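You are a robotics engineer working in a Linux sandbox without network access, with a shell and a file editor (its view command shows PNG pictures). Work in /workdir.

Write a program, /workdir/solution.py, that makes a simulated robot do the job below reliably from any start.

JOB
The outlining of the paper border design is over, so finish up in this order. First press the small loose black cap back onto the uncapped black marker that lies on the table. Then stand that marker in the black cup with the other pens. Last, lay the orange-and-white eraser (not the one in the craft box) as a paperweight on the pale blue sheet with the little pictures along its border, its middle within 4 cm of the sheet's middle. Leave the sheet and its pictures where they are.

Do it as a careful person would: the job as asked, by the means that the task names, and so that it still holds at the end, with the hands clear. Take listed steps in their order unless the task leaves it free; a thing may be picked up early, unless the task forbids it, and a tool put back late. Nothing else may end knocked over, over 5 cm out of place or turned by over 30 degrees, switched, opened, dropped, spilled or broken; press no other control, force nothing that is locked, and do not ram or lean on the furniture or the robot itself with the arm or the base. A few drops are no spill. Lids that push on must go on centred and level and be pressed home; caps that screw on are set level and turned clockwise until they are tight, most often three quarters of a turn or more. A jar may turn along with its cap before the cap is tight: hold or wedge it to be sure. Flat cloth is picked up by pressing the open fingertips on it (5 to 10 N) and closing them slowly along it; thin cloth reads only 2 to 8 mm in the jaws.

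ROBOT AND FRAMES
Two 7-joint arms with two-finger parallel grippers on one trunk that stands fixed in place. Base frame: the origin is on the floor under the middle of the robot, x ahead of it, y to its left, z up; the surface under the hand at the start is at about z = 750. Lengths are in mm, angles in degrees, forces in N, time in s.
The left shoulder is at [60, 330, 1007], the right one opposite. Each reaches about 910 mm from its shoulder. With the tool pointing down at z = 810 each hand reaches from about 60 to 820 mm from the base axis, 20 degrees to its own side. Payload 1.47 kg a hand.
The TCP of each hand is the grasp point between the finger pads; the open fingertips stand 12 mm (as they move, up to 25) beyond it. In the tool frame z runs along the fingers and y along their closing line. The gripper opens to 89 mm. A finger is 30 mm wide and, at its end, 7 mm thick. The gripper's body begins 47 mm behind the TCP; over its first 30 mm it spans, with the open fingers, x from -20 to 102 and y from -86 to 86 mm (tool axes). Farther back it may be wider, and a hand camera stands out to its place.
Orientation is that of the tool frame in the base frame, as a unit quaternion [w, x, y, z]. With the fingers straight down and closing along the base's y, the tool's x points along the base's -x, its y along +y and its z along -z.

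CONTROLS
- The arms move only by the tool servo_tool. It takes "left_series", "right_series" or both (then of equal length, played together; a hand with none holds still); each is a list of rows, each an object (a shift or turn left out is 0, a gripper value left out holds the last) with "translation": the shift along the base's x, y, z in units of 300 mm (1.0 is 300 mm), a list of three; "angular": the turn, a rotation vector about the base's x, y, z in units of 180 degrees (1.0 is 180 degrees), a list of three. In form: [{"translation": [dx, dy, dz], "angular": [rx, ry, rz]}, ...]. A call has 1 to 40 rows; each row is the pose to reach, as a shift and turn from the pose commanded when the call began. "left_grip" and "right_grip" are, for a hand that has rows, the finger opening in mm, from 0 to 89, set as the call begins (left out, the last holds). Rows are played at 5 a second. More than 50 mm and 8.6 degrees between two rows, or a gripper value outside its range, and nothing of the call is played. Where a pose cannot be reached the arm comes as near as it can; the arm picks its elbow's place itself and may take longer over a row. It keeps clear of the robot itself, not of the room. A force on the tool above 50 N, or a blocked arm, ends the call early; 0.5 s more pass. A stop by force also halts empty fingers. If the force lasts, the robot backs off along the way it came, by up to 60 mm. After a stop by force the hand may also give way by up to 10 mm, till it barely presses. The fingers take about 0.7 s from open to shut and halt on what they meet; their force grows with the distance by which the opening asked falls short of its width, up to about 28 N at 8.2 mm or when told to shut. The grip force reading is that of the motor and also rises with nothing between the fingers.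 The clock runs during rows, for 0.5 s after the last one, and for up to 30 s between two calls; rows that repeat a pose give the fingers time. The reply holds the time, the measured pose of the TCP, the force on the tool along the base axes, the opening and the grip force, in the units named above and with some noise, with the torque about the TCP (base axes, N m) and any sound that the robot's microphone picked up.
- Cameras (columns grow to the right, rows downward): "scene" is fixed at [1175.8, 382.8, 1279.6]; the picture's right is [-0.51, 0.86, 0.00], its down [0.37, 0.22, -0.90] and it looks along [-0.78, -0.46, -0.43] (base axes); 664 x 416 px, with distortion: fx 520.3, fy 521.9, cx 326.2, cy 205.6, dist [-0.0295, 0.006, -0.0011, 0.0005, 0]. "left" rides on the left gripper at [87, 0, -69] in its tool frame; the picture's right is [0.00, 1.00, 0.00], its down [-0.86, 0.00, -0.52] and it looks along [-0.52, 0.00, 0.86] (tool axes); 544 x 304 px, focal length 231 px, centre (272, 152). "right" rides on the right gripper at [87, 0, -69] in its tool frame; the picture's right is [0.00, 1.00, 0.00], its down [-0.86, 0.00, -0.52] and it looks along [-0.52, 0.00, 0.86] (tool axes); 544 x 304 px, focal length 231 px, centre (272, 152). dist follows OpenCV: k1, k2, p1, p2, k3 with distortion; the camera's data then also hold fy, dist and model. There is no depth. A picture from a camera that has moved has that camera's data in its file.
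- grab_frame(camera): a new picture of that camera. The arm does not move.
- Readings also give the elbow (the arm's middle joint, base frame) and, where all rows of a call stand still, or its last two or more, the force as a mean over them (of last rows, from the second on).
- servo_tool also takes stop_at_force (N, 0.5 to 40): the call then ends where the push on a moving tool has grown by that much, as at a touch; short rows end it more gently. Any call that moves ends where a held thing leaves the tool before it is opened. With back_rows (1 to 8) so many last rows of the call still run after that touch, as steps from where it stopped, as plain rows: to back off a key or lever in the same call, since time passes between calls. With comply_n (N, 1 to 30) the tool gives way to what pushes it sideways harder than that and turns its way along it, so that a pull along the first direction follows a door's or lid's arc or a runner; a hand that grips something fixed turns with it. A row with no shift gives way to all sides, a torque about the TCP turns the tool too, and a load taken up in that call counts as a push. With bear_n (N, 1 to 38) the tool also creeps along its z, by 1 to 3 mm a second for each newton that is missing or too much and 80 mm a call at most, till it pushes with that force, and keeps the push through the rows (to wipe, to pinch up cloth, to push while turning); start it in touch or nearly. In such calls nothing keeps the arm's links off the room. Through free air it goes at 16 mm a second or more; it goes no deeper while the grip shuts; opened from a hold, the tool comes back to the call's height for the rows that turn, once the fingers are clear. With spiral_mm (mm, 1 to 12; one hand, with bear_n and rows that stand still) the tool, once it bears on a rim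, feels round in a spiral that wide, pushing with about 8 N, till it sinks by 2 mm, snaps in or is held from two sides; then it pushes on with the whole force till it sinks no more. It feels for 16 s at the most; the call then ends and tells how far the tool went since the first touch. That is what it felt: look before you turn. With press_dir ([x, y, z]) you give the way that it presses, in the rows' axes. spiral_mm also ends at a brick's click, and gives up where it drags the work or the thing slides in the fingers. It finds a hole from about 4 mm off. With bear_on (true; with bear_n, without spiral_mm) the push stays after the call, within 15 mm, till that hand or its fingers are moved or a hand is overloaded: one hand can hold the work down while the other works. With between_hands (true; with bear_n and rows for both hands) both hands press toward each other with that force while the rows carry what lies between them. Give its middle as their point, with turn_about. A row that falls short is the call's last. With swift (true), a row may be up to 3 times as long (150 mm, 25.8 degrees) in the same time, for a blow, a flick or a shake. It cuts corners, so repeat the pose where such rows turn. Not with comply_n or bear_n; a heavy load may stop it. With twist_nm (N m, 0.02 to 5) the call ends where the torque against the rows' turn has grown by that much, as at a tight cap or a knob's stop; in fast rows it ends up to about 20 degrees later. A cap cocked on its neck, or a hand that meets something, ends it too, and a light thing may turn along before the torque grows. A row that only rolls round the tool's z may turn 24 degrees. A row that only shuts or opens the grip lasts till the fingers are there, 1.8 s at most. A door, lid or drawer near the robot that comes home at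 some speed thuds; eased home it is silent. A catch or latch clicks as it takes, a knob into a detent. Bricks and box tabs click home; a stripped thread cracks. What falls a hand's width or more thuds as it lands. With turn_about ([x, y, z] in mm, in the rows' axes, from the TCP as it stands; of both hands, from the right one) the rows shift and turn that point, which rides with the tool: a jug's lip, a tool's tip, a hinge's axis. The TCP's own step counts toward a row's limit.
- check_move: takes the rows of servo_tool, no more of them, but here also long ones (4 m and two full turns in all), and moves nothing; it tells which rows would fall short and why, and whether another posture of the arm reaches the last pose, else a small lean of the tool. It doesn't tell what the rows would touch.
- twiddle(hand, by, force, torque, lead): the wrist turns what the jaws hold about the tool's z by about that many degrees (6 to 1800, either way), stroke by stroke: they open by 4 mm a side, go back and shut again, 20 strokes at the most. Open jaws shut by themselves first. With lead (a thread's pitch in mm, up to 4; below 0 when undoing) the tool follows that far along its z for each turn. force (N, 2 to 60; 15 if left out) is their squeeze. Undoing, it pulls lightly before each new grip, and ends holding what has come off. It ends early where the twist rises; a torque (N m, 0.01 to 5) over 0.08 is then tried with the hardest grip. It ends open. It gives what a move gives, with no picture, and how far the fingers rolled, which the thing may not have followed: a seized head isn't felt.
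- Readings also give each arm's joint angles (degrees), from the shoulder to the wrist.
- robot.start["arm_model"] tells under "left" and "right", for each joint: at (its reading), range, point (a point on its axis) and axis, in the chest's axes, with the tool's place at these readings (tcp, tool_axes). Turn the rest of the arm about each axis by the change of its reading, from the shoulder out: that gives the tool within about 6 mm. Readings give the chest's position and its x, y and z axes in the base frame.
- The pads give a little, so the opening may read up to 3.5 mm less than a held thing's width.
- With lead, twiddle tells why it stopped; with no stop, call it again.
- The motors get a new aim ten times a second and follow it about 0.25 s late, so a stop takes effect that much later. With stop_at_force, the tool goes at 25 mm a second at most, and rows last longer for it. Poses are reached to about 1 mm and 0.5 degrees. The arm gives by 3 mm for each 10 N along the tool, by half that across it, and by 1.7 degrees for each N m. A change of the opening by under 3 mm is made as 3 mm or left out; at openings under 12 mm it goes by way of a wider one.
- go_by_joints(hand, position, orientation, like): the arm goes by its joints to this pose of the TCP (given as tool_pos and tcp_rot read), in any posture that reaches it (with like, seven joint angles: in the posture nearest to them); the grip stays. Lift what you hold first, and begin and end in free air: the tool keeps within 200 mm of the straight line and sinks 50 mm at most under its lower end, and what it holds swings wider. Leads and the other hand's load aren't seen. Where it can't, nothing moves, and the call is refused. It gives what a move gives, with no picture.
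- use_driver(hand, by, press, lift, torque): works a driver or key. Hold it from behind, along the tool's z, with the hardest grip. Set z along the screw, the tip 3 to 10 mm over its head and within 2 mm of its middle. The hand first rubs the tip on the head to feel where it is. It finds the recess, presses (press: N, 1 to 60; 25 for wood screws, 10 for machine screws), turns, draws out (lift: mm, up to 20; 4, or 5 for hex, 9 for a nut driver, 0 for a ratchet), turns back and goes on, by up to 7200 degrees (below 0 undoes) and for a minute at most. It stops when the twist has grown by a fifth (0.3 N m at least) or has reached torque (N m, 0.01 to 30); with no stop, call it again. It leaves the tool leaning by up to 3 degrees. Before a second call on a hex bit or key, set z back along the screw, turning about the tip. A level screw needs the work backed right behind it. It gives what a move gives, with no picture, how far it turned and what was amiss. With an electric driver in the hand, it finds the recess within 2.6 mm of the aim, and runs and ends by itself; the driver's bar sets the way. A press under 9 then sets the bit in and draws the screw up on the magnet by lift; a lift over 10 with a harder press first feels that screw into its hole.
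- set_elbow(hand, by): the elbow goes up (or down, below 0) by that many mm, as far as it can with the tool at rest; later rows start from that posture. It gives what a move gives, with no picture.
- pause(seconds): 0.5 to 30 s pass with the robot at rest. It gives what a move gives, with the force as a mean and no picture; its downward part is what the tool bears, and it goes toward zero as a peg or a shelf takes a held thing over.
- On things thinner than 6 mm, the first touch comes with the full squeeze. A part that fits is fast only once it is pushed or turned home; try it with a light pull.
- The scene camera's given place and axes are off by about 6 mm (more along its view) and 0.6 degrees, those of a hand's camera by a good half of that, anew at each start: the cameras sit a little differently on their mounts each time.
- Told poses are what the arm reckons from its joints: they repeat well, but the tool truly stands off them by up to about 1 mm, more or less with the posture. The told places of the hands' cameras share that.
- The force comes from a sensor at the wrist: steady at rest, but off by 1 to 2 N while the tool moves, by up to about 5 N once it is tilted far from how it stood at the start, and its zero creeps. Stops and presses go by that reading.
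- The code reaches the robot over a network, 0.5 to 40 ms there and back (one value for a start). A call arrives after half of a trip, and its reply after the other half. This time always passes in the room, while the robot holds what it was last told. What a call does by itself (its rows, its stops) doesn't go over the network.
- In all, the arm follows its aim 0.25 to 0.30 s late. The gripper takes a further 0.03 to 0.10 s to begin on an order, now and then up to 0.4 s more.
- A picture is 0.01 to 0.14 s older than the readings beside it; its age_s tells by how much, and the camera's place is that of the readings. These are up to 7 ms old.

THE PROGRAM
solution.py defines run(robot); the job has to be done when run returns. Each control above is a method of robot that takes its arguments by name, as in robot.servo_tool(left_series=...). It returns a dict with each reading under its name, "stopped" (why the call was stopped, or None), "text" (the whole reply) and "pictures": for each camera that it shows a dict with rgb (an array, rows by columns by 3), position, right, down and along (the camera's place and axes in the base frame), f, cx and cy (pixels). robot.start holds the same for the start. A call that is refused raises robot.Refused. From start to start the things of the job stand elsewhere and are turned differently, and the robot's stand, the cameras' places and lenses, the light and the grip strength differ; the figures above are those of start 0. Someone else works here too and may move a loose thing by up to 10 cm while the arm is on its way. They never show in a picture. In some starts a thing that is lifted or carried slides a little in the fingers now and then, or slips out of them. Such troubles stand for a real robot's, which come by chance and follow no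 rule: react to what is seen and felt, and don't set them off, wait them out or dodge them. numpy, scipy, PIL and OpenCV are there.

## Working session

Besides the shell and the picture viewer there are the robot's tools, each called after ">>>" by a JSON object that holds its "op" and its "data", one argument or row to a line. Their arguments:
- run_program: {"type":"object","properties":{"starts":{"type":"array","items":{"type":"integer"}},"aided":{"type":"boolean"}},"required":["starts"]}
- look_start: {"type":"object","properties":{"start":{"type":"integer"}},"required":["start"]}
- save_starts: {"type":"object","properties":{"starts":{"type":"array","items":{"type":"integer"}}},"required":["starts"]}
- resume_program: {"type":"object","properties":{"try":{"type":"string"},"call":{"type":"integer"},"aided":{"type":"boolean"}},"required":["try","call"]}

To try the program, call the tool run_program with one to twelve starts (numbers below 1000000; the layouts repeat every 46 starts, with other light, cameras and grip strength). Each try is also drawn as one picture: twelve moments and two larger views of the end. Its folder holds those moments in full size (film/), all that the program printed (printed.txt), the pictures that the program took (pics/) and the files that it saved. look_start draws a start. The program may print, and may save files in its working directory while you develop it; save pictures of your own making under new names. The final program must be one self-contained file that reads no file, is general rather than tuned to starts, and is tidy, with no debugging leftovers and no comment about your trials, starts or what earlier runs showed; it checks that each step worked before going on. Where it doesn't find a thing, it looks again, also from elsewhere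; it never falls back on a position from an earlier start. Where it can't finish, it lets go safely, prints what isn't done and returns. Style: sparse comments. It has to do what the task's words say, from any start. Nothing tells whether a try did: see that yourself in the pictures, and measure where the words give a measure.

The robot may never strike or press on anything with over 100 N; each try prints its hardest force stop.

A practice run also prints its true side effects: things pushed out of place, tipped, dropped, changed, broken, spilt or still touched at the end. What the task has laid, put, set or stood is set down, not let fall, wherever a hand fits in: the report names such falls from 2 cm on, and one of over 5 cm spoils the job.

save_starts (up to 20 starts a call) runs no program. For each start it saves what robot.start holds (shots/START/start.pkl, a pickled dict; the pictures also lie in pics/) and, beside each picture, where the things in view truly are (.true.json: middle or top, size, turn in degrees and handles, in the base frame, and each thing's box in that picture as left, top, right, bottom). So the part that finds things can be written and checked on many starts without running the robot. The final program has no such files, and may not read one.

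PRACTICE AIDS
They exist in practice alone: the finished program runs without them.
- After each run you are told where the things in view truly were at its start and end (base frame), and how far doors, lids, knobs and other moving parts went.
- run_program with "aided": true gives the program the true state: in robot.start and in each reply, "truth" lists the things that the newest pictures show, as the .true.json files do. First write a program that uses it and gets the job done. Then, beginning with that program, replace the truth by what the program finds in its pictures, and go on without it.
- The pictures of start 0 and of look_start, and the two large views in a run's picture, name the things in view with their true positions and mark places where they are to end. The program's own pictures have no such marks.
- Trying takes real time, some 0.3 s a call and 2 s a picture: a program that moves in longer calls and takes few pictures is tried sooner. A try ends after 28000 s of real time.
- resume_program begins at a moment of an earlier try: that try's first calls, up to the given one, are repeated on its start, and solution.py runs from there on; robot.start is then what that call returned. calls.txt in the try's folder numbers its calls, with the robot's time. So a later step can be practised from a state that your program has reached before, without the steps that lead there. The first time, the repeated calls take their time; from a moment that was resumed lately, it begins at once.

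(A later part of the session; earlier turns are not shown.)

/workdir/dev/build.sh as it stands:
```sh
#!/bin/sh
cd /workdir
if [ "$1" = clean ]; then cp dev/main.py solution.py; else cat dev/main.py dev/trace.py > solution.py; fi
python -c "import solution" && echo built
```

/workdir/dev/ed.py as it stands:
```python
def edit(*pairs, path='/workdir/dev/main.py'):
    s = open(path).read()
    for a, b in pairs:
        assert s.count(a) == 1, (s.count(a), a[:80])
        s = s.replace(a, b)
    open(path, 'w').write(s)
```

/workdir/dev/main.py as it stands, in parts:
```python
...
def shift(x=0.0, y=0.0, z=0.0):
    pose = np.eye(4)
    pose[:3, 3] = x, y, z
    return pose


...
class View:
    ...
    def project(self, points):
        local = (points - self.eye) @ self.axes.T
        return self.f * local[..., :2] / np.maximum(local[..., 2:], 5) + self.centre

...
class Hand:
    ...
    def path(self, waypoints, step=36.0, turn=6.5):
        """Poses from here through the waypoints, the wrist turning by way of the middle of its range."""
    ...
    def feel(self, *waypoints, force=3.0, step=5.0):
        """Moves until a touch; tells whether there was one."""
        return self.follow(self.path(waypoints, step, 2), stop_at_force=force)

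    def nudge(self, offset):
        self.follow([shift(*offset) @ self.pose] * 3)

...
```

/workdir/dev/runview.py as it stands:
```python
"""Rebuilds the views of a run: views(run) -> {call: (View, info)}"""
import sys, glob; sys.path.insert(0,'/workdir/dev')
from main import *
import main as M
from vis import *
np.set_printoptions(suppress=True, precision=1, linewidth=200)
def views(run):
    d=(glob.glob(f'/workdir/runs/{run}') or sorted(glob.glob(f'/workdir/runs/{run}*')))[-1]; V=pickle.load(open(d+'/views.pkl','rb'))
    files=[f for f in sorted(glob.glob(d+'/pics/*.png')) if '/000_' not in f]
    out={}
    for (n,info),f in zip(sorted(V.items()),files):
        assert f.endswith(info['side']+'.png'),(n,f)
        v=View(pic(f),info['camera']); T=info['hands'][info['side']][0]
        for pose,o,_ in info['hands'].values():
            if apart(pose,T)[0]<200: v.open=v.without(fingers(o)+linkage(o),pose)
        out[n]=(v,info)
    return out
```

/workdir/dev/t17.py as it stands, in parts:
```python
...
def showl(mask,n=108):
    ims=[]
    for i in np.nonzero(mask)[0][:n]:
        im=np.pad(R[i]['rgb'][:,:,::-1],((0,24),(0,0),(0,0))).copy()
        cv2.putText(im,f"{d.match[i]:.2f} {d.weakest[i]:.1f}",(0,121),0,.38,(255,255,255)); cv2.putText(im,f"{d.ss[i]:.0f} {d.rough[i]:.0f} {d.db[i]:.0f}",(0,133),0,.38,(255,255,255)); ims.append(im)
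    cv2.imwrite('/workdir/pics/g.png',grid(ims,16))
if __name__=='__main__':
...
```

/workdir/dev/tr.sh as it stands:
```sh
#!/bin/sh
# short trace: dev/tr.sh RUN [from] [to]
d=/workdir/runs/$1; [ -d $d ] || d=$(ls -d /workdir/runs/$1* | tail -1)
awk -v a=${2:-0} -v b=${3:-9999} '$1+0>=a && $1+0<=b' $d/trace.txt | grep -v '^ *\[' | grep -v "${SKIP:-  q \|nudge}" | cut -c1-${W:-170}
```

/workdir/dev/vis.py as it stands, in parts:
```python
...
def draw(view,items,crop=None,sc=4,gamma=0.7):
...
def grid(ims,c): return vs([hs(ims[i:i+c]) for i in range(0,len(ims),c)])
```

```bash
cd /workdir && cat > /tmp/e.py <<'E'
import sys; sys.path.insert(0,'dev')
from ed import edit
edit(('''            hand.feel(shift(z=-8) @ pose, force=2.5, step=1.5)
''','''            hand.feel(shift(z=-8) @ pose, force=2.5, step=1.5)
            hand.nudge(Z)
'''))
E
python3 /tmp/e.py; sh dev/build.sh
```

```text
built
```

>>> {"op": "run_program", "data": {
  "starts": [16,22,24,26,30,32]
}}

```text
start 16: the program ran to its end; ended at 202 s after 138 calls; force stops 0; side effects: none; picture: runs/030_start16/film.png
truly, at the start (base frame, mm): permanent marker middle [437.0, 230.0, 756.0], turned 90.0 degrees; pen cup middle [547.0, -90.0, 796.0], turned -16.0 degrees; eraser middle [563.0, 30.0, 756.0], turned -128.0 degrees; border sheet middle [837.0, -105.0, 750.0], its own corners [[954.0, -237.0, 750.0], [935.0, 41.0, 750.0], [720.0, 27.0, 750.0], [739.0, -252.0, 750.0]], 100% lying open; felt pen cap middle [530.0, -53.0, 886.0], turned -147.0 degrees; whiteboard marker cap middle [530.0, -83.0, 871.0], turned -78.0 degrees; felt pen cap middle [549.0, -48.0, 894.0], turned 162.0 degrees; paint marker cap middle [532.0, -100.0, 864.0], turned 18.0 degrees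; felt pen cap middle [567.0, -54.0, 888.0], turned 113.0 degrees; gel pen cap middle [581.0, -68.0, 882.0], turned 65.0 degrees; highlighter cap middle [551.0, -106.0, 848.0], turned 133.0 degrees; ballpoint pen cap middle [587.0, -85.0, 876.0], turned 21.0 degrees; felt pen middle [533.0, -61.0, 826.0], turned -147.0 degrees; whiteboard marker middle [530.0, -83.0, 818.0], turned -78.0 degrees; paint marker middle [532.0, -100.0, 815.0], turned 18.0 degrees; pencil middle [580.0, -101.0, 840.0], turned -27.0 degrees
truly, at the end (base frame, mm): permanent marker middle [552.0, -85.0, 821.0], turned 37.0 degrees; pen cup middle [547.0, -90.0, 796.0], turned -16.0 degrees; eraser middle [835.0, -105.0, 756.0], turned -29.0 degrees; border sheet middle [838.0, -106.0, 750.0], its own corners [[955.0, -238.0, 750.0], [937.0, 40.0, 750.0], [721.0, 26.0, 750.0], [740.0, -252.0, 750.0]], 100% lying open; rubber roller middle [584.0, 384.0, 762.0], turned 98.0 degrees; paint marker cap middle [532.0, -100.0, 864.0], turned 18.0 degrees; highlighter cap middle [551.0, -106.0, 848.0], turned 133.0 degrees; whiteboard marker cap middle [530.0, -83.0, 871.0], turned -78.0 degrees; permanent marker cap middle [552.0, -85.0, 877.0], turned 72.0 degrees; ballpoint pen cap middle [587.0, -85.0, 876.0], turned 21.0 degrees; pencil middle [580.0, -101.0, 840.0], turned -27.0 degrees; felt pen cap middle [530.0, -53.0, 886.0], turned -147.0 degrees; paint marker middle [532.0, -100.0, 815.0], turned 18.0 degrees; envelope cut-out middle [685.0, 305.0, 750.0], its own corners [[698.0, 277.0, 750.0], [705.0, 329.0, 751.0], [672.0, 334.0, 751.0], [665.0, 281.0, 750.0]], 100% lying open; gel pen cap middle [581.0, -68.0, 882.0], turned 65.0 degrees; felt pen cap middle [549.0, -48.0, 894.0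], turned 162.0 degrees
truly, parts that move: roller drum turns from 0 (shut) to 360 (open) degrees: 0.6 at the start, 0.6 to 0.6 on the way, 0.6 at the end; box latch turns from 0 (shut) to 128 (open) degrees: 128 at the start, 128 to 128 on the way, 128 at the end; binder clip jaw turns from 0 (shut) to 35 (open) degrees: -0 at the start, -0 to -0 on the way, -0 at the end; binder clip jaw turns from 0 (shut) to 35 (open) degrees: -0 at the start, -0 to -0 on the way, -0 at the end; binder clip jaw turns from 0 (shut) to 35 (open) degrees: -0 at the start, -0 to -0 on the way, -0 at the end
Trying again: the fingers did not get round the marker.
Done.
cpu 20 calls 138

start 22: the program ran to its end; ended at 193 s after 134 calls; force stops 0; side effects: none; picture: runs/030_start22/film.png
truly, at the start (base frame, mm): permanent marker middle [387.0, 180.0, 756.0], turned 90.0 degrees; pen cup middle [553.0, 67.0, 796.0], turned -60.0 degrees; eraser middle [431.0, -234.0, 756.0], turned 36.0 degrees; border sheet middle [787.0, -155.0, 750.0], its own corners [[904.0, -287.0, 750.0], [886.0, -9.0, 750.0], [670.0, -23.0, 750.0], [689.0, -302.0, 750.0]], 100% lying open; felt pen cap middle [566.0, 105.0, 886.0], turned 169.0 degrees; whiteboard marker cap middle [545.0, 83.0, 871.0], turned -122.0 degrees; felt pen cap middle [583.0, 96.0, 894.0], turned 118.0 degrees; ballpoint pen cap middle [585.0, 43.0, 876.0], turned -23.0 degrees; paint marker cap middle [535.0, 70.0, 864.0], turned -26.0 degrees; highlighter cap middle [545.0, 53.0, 848.0], turned 89.0 degrees; gel pen cap middle [592.0, 59.0, 882.0], turned 21.0 degrees; felt pen cap middle [592.0, 80.0, 888.0], turned 69.0 degrees; permanent marker cap middle [400.0, 0.0, 767.0], turned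 90.0 degrees; pencil middle [569.0, 37.0, 840.0], turned -71.0 degrees; ballpoint pen middle [578.0, 48.0, 821.0], turned -23.0 degrees; highlighter middle [545.0, 53.0, 807.0], turned 89.0 degrees
truly, at the end (base frame, mm): permanent marker middle [558.0, 66.0, 821.0], turned 41.0 degrees; pen cup middle [553.0, 67.0, 796.0], turned -60.0 degrees; eraser middle [788.0, -156.0, 756.0], turned 105.0 degrees; border sheet middle [787.0, -155.0, 750.0], its own corners [[904.0, -287.0, 750.0], [885.0, -9.0, 750.0], [670.0, -23.0, 750.0], [689.0, -302.0, 750.0]], 100% lying open; roller drum middle [525.0, 400.0, 766.0], turned to 0.6 degrees (shut 0.0, open 360.0); rubber roller middle [534.0, 334.0, 762.0], turned 98.0 degrees; lined note slip middle [525.0, 555.0, 750.0], its own corners [[557.0, 489.0, 750.0], [568.0, 615.0, 750.0], [492.0, 622.0, 750.0], [481.0, 495.0, 750.0]], 100% lying open; paper burnisher middle [615.0, 500.0, 753.0], turned 102.0 degrees; camera cut-out middle [634.0, 365.0, 750.0], its own corners [[642.0, 344.0, 750.0], [651.0, 381.0, 751.0], [629.0, 386.0, 751.0], [620.0, 349.0, 750.0]], 100% lying open; felt pen cap middle [566.0, 105.0, 886.0], turned 169.0 degrees; felt pen cap middle [584.0, 96.0, 894.0], turned 118.0 degrees; plant cut-out middle [649.0, 315.0, 750.0], its own corners [[670.0, 316.0, 750.0], [666.0, 327.0, 750.0], [633.0, 324.0, 751.0], [641.0, 298.0, 750.0]], 100% lying open; whiteboard marker cap middle [545.0, 83.0, 871.0], turned -122.0 degrees; envelope cut-out middle [635.0, 255.0, 750.0], its own corners [[648.0, 227.0, 750.0], [655.0, 279.0, 751.0], [622.0, 284.0, 751.0], [615.0, 231.0, 750.0]], 100% lying open; paint marker cap middle [535.0, 70.0, 864.0], turned -26.0 degrees; felt pen cap middle [592.0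, 80.0, 888.0], turned 69.0 degrees
truly, parts that move: roller drum turns from 0 (shut) to 360 (open) degrees: 0.6 at the start, 0.6 to 0.6 on the way, 0.6 at the end; box latch turns from 0 (shut) to 128 (open) degrees: 128 at the start, 128 to 128 on the way, 128 at the end; binder clip jaw turns from 0 (shut) to 35 (open) degrees: -0 at the start, -0 to -0 on the way, -0 at the end; binder clip jaw turns from 0 (shut) to 35 (open) degrees: -0 at the start, -0 to -0 on the way, -0 at the end; binder clip jaw turns from 0 (shut) to 35 (open) degrees: -0 at the start, -0 to -0 on the way, -0 at the end
Done.
cpu 22 calls 134

start 24: the program ran to its end; ended at 351 s after 252 calls; force stops 0; side effects: none; picture: runs/030_start24/film.png
truly, at the start (base frame, mm): permanent marker middle [387.0, 230.0, 756.0], turned 90.0 degrees; pen cup middle [617.0, 85.0, 796.0], turned -59.0 degrees; eraser middle [324.0, -175.0, 756.0], turned -23.0 degrees; border sheet middle [787.0, -105.0, 750.0], its own corners [[904.0, -237.0, 750.0], [885.0, 41.0, 750.0], [670.0, 27.0, 750.0], [689.0, -252.0, 750.0]], 100% lying open; whiteboard marker cap middle [609.0, 101.0, 871.0], turned -121.0 degrees; paint marker cap middle [599.0, 87.0, 864.0], turned -25.0 degrees; felt pen cap middle [629.0, 124.0, 886.0], turned 170.0 degrees; permanent marker cap middle [400.0, 50.0, 767.0], turned 90.0 degrees; felt pen cap middle [647.0, 114.0, 894.0], turned 119.0 degrees; highlighter cap middle [609.0, 71.0, 848.0], turned 90.0 degrees; felt pen cap middle [656.0, 98.0, 888.0], turned 70.0 degrees; gel pen cap middle [656.0, 78.0, 882.0], turned 23.0 degrees; ballpoint pen cap middle [649.0, 62.0, 876.0], turned -22.0 degrees; paint marker middle [599.0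, 88.0, 815.0], turned -25.0 degrees; whiteboard marker middle [609.0, 101.0, 818.0], turned -121.0 degrees; felt pen middle [626.0, 116.0, 826.0], turned 170.0 degrees
truly, at the end (base frame, mm): permanent marker middle [624.0, 86.0, 821.0], turned 39.0 degrees; pen cup middle [617.0, 85.0, 796.0], turned -59.0 degrees; eraser middle [626.0, -139.0, 761.0], turned 33.0 degrees; border sheet middle [787.0, -105.0, 750.0], its own corners [[904.0, -237.0, 750.0], [885.0, 41.0, 750.0], [670.0, 27.0, 750.0], [689.0, -252.0, 750.0]], 100% lying open; roller drum middle [525.0, 450.0, 766.0], turned to 0.6 degrees (shut 0.0, open 360.0); rubber roller middle [534.0, 384.0, 762.0], turned 98.0 degrees; camera cut-out middle [634.0, 415.0, 750.0], its own corners [[642.0, 394.0, 750.0], [651.0, 431.0, 751.0], [629.0, 436.0, 751.0], [620.0, 399.0, 750.0]], 100% lying open; plant cut-out middle [649.0, 365.0, 750.0], its own corners [[670.0, 366.0, 750.0], [666.0, 377.0, 750.0], [633.0, 374.0, 751.0], [641.0, 348.0, 750.0]], 100% lying open; envelope cut-out middle [635.0, 305.0, 750.0], its own corners [[648.0, 277.0, 750.0], [655.0, 329.0, 751.0], [622.0, 334.0, 751.0], [615.0, 281.0, 750.0]], 100% lying open; lined note slip middle [525.0, 605.0, 750.0], its own corners [[557.0, 539.0, 750.0], [568.0, 665.0, 750.0], [492.0, 672.0, 750.0], [481.0, 545.0, 750.0]], 100% lying open; paper burnisher middle [615.0, 550.0, 753.0], turned 102.0 degrees; felt pen cap middle [629.0, 124.0, 886.0], turned 170.0 degrees; whiteboard marker cap middle [609.0, 101.0, 871.0], turned -121.0 degrees; felt pen cap middle [647.0, 114.0, 894.0], turned 119.0 degrees; lamp cut-out middle [626.0, 225.0, 750.0], its own corners [[636.0, 198.0, 750.0], [638.0, 229.0, 750.0], [608.0, 236.0, 750.0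], [621.0, 200.0, 750.0]], 100% lying open; clock cut-out middle [701.0, 427.0, 750.0], its own corners [[711.0, 410.0, 750.0], [719.0, 432.0, 751.0], [691.0, 443.0, 751.0], [684.0, 418.0, 750.0]], 100% lying open
truly, parts that move: roller drum turns from 0 (shut) to 360 (open) degrees: 0.6 at the start, 0.6 to 0.6 on the way, 0.6 at the end; binder clip jaw turns from 0 (shut) to 35 (open) degrees: -0 at the start, -0 to -0 on the way, -0 at the end; box latch turns from 0 (shut) to 128 (open) degrees: 128 at the start, 128 to 128 on the way, 128 at the end; box lid turns from 0 (shut) to 188 (open) degrees: 188 at the start, 188 to 188 on the way, 188 at the end; glue stick wheel turns from 0 (shut) to 2880 (open) degrees: -0 at the start, -0 to -0 on the way, -0 at the end; glue stick wheel turns from 0 (shut) to 2880 (open) degrees: -0 at the start, -0 to -0 on the way, -0 at the end; glue stick wheel turns from 0 (shut) to 2880 (open) degrees: -0 at the start, -0 to -0 on the way, -0 at the end
Trying again: the eraser slipped out of the fingers.
Stopping: the eraser is nowhere to be seen.
Not done: lay the eraser on the sheet.
cpu 61 calls 252

start 26: the program ran to its end; ended at 299 s after 203 calls; force stops 0; side effects: none; picture: runs/030_start26/film.png
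truly, at the start (base frame, mm): permanent marker middle [387.0, 180.0, 756.0], turned 90.0 degrees; pen cup middle [625.0, -182.0, 796.0], turned 32.0 degrees; eraser middle [547.0, -10.0, 756.0], turned 12.0 degrees; border sheet middle [787.0, -155.0, 750.0], its own corners [[904.0, -287.0, 750.0], [886.0, -9.0, 750.0], [670.0, -23.0, 750.0], [689.0, -302.0, 750.0]], 100% lying open; felt pen cap middle [586.0, -171.0, 886.0], turned -98.0 degrees; felt pen cap middle [595.0, -153.0, 894.0], turned -149.0 degrees; whiteboard marker cap middle [609.0, -190.0, 871.0], turned -29.0 degrees; felt pen cap middle [611.0, -143.0, 888.0], turned 162.0 degrees; paint marker cap middle [623.0, -200.0, 864.0], turned 67.0 degrees; gel pen cap middle [631.0, -142.0, 882.0], turned 114.0 degrees; ballpoint pen cap middle [647.0, -149.0, 876.0], turned 70.0 degrees; felt pen middle [595.0, -174.0, 826.0], turned -98.0 degrees; highlighter cap middle [640.0, -189.0, 848.0], turned -178.0 degrees; felt pen middle [602.0, -159.0, 830.0], turned -149.0 degrees; whiteboard marker middle [609.0, -190.0, 818.0], turned -29.0 degrees; felt pen middle [614.0, -152.0, 827.0], turned 162.0 degrees
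truly, at the end (base frame, mm): permanent marker middle [624.0, -176.0, 821.0], turned 0.0 degrees; pen cup middle [625.0, -182.0, 796.0], turned 32.0 degrees; eraser middle [786.0, -148.0, 756.0], turned 30.0 degrees; border sheet middle [789.0, -157.0, 750.0], its own corners [[906.0, -288.0, 750.0], [887.0, -10.0, 750.0], [671.0, -25.0, 750.0], [691.0, -303.0, 750.0]], 100% lying open; roller drum middle [525.0, 400.0, 766.0], turned to 0.6 degrees (shut 0.0, open 360.0); rubber roller middle [534.0, 334.0, 762.0], turned 98.0 degrees; felt pen cap middle [586.0, -171.0, 886.0], turned -98.0 degrees; whiteboard marker cap middle [609.0, -190.0, 871.0], turned -29.0 degrees; paint marker cap middle [623.0, -200.0, 864.0], turned 67.0 degrees; felt pen cap middle [595.0, -153.0, 894.0], turned -149.0 degrees; permanent marker cap middle [624.0, -176.0, 877.0], turned -4.0 degrees; lined note slip middle [525.0, 555.0, 750.0], its own corners [[557.0, 489.0, 750.0], [568.0, 615.0, 750.0], [492.0, 622.0, 750.0], [481.0, 495.0, 750.0]], 100% lying open; felt pen cap middle [611.0, -143.0, 888.0], turned 162.0 degrees; paper burnisher middle [615.0, 500.0, 753.0], turned 102.0 degrees; highlighter cap middle [640.0, -189.0, 848.0], turned -178.0 degrees; camera cut-out middle [634.0, 365.0, 750.0], its own corners [[642.0, 344.0, 750.0], [651.0, 381.0, 751.0], [629.0, 386.0, 751.0], [620.0, 349.0, 750.0]], 100% lying open
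truly, parts that move: roller drum turns from 0 (shut) to 360 (open) degrees: 0.6 at the start, 0.6 to 0.6 on the way, 0.6 at the end; binder clip jaw turns from 0 (shut) to 35 (open) degrees: -0 at the start, -0 to -0 on the way, -0 at the end; binder clip jaw turns from 0 (shut) to 35 (open) degrees: -0 at the start, -0 to -0 on the way, -0 at the end; binder clip jaw turns from 0 (shut) to 35 (open) degrees: -0 at the start, -0 to -0 on the way, -0 at the end; box latch turns from 0 (shut) to 128 (open) degrees: 128 at the start, 128 to 128 on the way, 128 at the end; binder clip jaw turns from 0 (shut) to 35 (open) degrees: -0 at the start, -0 to -0 on the way, -0 at the end; binder clip jaw turns from 0 (shut) to 35 (open) degrees: -0 at the start, -0 to -0 on the way, -0 at the end; binder clip jaw turns from 0 (shut) to 35 (open) degrees: -0 at the start, -0 to -0 on the way, -0 at the end
Trying again: the cap slipped out of the fingers.
Trying again: the cap had to be moved to a better place first.
Done.
cpu 34 calls 203

start 30: the program ran to its end; ended at 204 s after 140 calls; force stops 0; side effects: none; picture: runs/030_start30/film.png
truly, at the start (base frame, mm): permanent marker middle [387.0, 180.0, 756.0], turned 90.0 degrees; pen cup middle [508.0, 72.0, 796.0], turned -3.0 degrees; eraser middle [234.0, -165.0, 756.0], turned 57.0 degrees; border sheet middle [787.0, -156.0, 750.0], its own corners [[904.0, -288.0, 750.0], [886.0, -9.0, 750.0], [670.0, -24.0, 750.0], [688.0, -302.0, 750.0]], 100% lying open; felt pen cap middle [501.0, 113.0, 894.0], turned 175.0 degrees; felt pen cap middle [483.0, 104.0, 886.0], turned -134.0 degrees; felt pen cap middle [519.0, 112.0, 888.0], turned 126.0 degrees; whiteboard marker cap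 middle [490.0, 74.0, 871.0], turned -65.0 degrees; gel pen cap middle [536.0, 101.0, 882.0], turned 79.0 degrees; paint marker cap middle [496.0, 58.0, 864.0], turned 31.0 degrees; ballpoint pen cap middle [545.0, 86.0, 876.0], turned 34.0 degrees; highlighter cap middle [515.0, 57.0, 848.0], turned 146.0 degrees; felt pen middle [488.0, 96.0, 826.0], turned -134.0 degrees; felt pen middle [502.0, 104.0, 830.0], turned 175.0 degrees; pencil middle [542.0, 68.0, 840.0], turned -14.0 degrees; felt pen middle [517.0, 103.0, 827.0], turned 126.0 degrees
truly, at the end (base frame, mm): permanent marker middle [511.0, 78.0, 821.0], turned 43.0 degrees; pen cup middle [508.0, 72.0, 796.0], turned -3.0 degrees; eraser middle [787.0, -155.0, 756.0], turned 15.0 degrees; border sheet middle [787.0, -156.0, 750.0], its own corners [[904.0, -288.0, 750.0], [885.0, -9.0, 750.0], [669.0, -24.0, 750.0], [689.0, -303.0, 750.0]], 100% lying open; roller drum middle [525.0, 400.0, 766.0], turned to 0.6 degrees (shut 0.0, open 360.0); rubber roller middle [534.0, 334.0, 762.0], turned 98.0 degrees; felt pen cap middle [501.0, 113.0, 894.0], turned 175.0 degrees; felt pen cap middle [519.0, 112.0, 888.0], turned 126.0 degrees; felt pen cap middle [483.0, 104.0, 886.0], turned -134.0 degrees; gel pen cap middle [536.0, 101.0, 882.0], turned 79.0 degrees; permanent marker cap middle [511.0, 78.0, 877.0], turned 151.0 degrees; whiteboard marker cap middle [490.0, 74.0, 871.0], turned -65.0 degrees; ballpoint pen cap middle [545.0, 86.0, 876.0], turned 34.0 degrees; felt pen middle [502.0, 104.0, 830.0], turned 175.0 degrees; envelope cut-out middle [635.0, 254.0, 750.0], its own corners [[648.0, 227.0, 750.0], [655.0, 278.0, 751.0], [622.0, 283.0, 751.0], [615.0, 231.0, 750.0]], 100% lying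 open; felt pen middle [517.0, 103.0, 827.0], turned 126.0 degrees
truly, parts that move: roller drum turns from 0 (shut) to 360 (open) degrees: 0.6 at the start, 0.6 to 0.6 on the way, 0.6 at the end; box latch turns from 0 (shut) to 128 (open) degrees: 128 at the start, 128 to 128 on the way, 128 at the end; binder clip jaw turns from 0 (shut) to 35 (open) degrees: -0 at the start, -0 to -0 on the way, -0 at the end; binder clip jaw turns from 0 (shut) to 35 (open) degrees: -0 at the start, -0 to -0 on the way, -0 at the end; binder clip jaw turns from 0 (shut) to 35 (open) degrees: -0 at the start, -0 to -0 on the way, -0 at the end
Done.
cpu 24 calls 140

start 32: the program ran to its end; ended at 321 s after 219 calls; force stops 0; side effects: none; picture: runs/030_start32/film.png
truly, at the start (base frame, mm): permanent marker middle [387.0, 280.0, 756.0], turned 90.0 degrees; pen cup middle [439.0, -105.0, 796.0], turned -66.0 degrees; eraser middle [255.0, -71.0, 756.0], turned 140.0 degrees; border sheet middle [787.0, -55.0, 750.0], its own corners [[904.0, -187.0, 750.0], [885.0, 91.0, 750.0], [670.0, 77.0, 750.0], [689.0, -202.0, 750.0]], 100% lying open; felt pen cap middle [472.0, -80.0, 894.0], turned 112.0 degrees; felt pen cap middle [456.0, -68.0, 886.0], turned 163.0 degrees; felt pen cap middle [479.0, -97.0, 888.0], turned 63.0 degrees; gel pen cap middle [477.0, -117.0, 882.0], turned 15.0 degrees; whiteboard marker cap middle [433.0, -88.0, 871.0], turned -128.0 degrees; ballpoint pen cap middle [468.0, -132.0, 876.0], turned -29.0 degrees; paint marker cap middle [421.0, -100.0, 864.0], turned -32.0 degrees; highlighter cap middle [429.0, -118.0, 848.0], turned 83.0 degrees; pencil middle [451.0, -137.0, 840.0], turned -77.0 degrees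; felt pen middle [465.0, -85.0, 830.0], turned 112.0 degrees; felt pen middle [452.0, -76.0, 826.0], turned 163.0 degrees; felt pen middle [471.0, -99.0, 827.0], turned 63.0 degrees
truly, at the end (base frame, mm): permanent marker middle [447.0, -104.0, 821.0], turned 30.0 degrees; pen cup middle [439.0, -105.0, 796.0], turned -66.0 degrees; eraser middle [791.0, -52.0, 756.0], turned -166.0 degrees; border sheet middle [787.0, -55.0, 750.0], its own corners [[904.0, -187.0, 750.0], [886.0, 91.0, 750.0], [670.0, 77.0, 750.0], [689.0, -202.0, 750.0]], 100% lying open; rubber roller middle [534.0, 434.0, 762.0], turned 98.0 degrees; ballpoint pen cap middle [468.0, -132.0, 876.0], turned -29.0 degrees; gel pen cap middle [477.0, -117.0, 882.0], turned 15.0 degrees; pencil middle [451.0, -137.0, 840.0], turned -77.0 degrees; permanent marker cap middle [447.0, -104.0, 877.0], turned -172.0 degrees; highlighter cap middle [429.0, -118.0, 848.0], turned 83.0 degrees; felt pen cap middle [479.0, -97.0, 888.0], turned 63.0 degrees; paint marker cap middle [421.0, -100.0, 864.0], turned -32.0 degrees; whiteboard marker cap middle [433.0, -88.0, 871.0], turned -128.0 degrees; envelope cut-out middle [635.0, 355.0, 750.0], its own corners [[648.0, 327.0, 750.0], [655.0, 379.0, 751.0], [622.0, 384.0, 751.0], [615.0, 331.0, 750.0]], 100% lying open; felt pen cap middle [472.0, -80.0, 894.0], turned 112.0 degrees; ballpoint pen middle [462.0, -127.0, 821.0], turned -29.0 degrees
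truly, parts that move: roller drum turns from 0 (shut) to 360 (open) degrees: 0.6 at the start, 0.6 to 0.6 on the way, 0.6 at the end; binder clip jaw turns from 0 (shut) to 35 (open) degrees: -0 at the start, -0 to -0 on the way, -0 at the end; binder clip jaw turns from 0 (shut) to 35 (open) degrees: -0 at the start, -0 to -0 on the way, -0 at the end; binder clip jaw turns from 0 (shut) to 35 (open) degrees: -0 at the start, -0 to -0 on the way, -0 at the end; box latch turns from 0 (shut) to 128 (open) degrees: 128 at the start, 128 to 128 on the way, 128 at the end; binder clip jaw turns from 0 (shut) to 35 (open) degrees: -0 at the start, -0 to -0 on the way, -0 at the end
Trying again: the cap slipped out of the fingers.
Trying again: the cap had to be moved to a better place first.
Trying again: the fingers did not get round the eraser.
Trying again: the eraser slipped out of the fingers.
Done.
cpu 36 calls 219
```

```bash
cd /workdir && SKIP='  q \|check:\|nudge' sh dev/tr.sh 030_start24 105 150 | cut -c1-150; cat > /tmp/t20.py <<'E'
import sys; sys.path.insert(0,'dev')
from runview import *
V=views('030_start24'); p=np.array([626,-139,761.]); ims=[]
for k,(v,_) in V.items():
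    u=v.project(p)
    if k>125 and 30<u[0]<514 and 30<u[1]<274 and (p-v.eye)@v.axes[2]>0:
        u=np.clip(u.astype(int),40,[504,264]); im=draw(v,[],(u[0]-40,u[1]-40,u[0]+40,u[1]+40),3,1); cv2.putText(im,f'{k} {norm(p-v.eye):.0f}',(4,16),0,.5,(255,255,255)); ims.append(im)
cv2.imwrite('pics/g.png',grid(ims[:20],5))
E
python3 /tmp/t20.py
```

```text
105 > stand_in_cup 
107   travel right [[ 530.2   22.1 1090.6] h36 l25] = True
108   spot view108 cup = (<CUP [617.9  85.4 795. ] y0> <CUP [617.9  85.4 795. ] y0>)
108   fit_held (view108) <CAPPED [ 533.2   24.  1005.3] y-79> ok d [-0.7 -0.1  0.1] [ 0.  -0.  -0.1] 0.56 0.94
110   travel right [[ 577.    62.3 1091.2] h37 l25] = True
111   spot view111 cup = (<CUP [617.4  85.6 795. ] y0> <CUP [617.4  85.6 795. ] y0> +1)
111   fit_held (view111) <CAPPED [ 580.5   65.  1006. ] y-169> ok d [-0. -0. -0.] [-0.   0.1 -0. ] 0.56 0.96
111   free_spot view111 <CUP [617.4  85.6 795. ] y0> = [623.4  85.5 795. ]
113   travel right [[ 620.3   83.  1091.2] h36 l25] = True
114   feel right [[620.3  83.  924.2] h36 l25] = False
115   feel right [[620.3  83.  896.2] h36 l25] = True
117 > marker_in_cup 
119   travel right [[ 614.4   90.6 1028.8] h37 l22] 89 = True
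120   spot view120 marker = ()
120   spot view120 cap = ()
120 > locate right sheet
122   travel right [[ 737.8 -125.5  978.8] h16 l34] 89 = True
123   spot view123 sheet = (<SHEET [ 787.2 -106.   750. ] y3> <SHEET [ 787.2 -106.   750. ] y3> +1)
123 > locate right eraser
125   travel right [[ 330.8 -168.5  900.7] h30 l10] 89 = True
126   spot view126 eraser = (<ERASER [ 324.9 -174.7  756. ] y-23> <ERASER [ 324.  -175.3  756. ] y-23>)
128   travel right [[ 295.1 -162.3  843.6] h-23 l15] 44 ([[ 308.2 -167.8  780.5] h-23 l15]) = True
129   spot view129 eraser = (<ERASER [ 324.6 -174.9  756. ] y-23>)
129 > take right <ERASER [ 324.6 -174.9  756. ] y-23> <G c3.1 [[ 308.  -167.8  780.5] h-23 l15] w22>
131   feel right [[ 308.  -167.8  788.5] h-23 l15] = False
132   feel right [[ 308.  -167.8  772. ] h-23 l15] = True
136 > put_down right ((4.2 [[ 763.2 -122.   756. ] h0 l0]) (4.2 [[ 763.2 -122.   756. ] h15 l0]) +1078)
138   stopped: stopped in row 13 (right hand): the held thing left the tool; the commanded pose is now the measured one None
138 !! travel the eraser slipped out of the fingers
138 > locate right sheet
140   travel right [[ 739.5 -114.5  978.8] h17 l34] 89 = True
141   spot view141 sheet = (<SHEET [ 787.7 -105.2  750. ] y3> <SHEET [ 787.7 -105.1  750. ] y3> +1)
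141 > locate right eraser
143   travel right [[ 688.1 -111.8  900.7] h19 l10] 89 = True
144   spot view144 eraser = ()
146   travel right [[ 668.7 -105.8  900.7] h89 l10] 89 = True
147   spot view147 eraser = ()
150   travel right [[ 709.8 -138.2 1028.8] h16 l34] 89 = True
```

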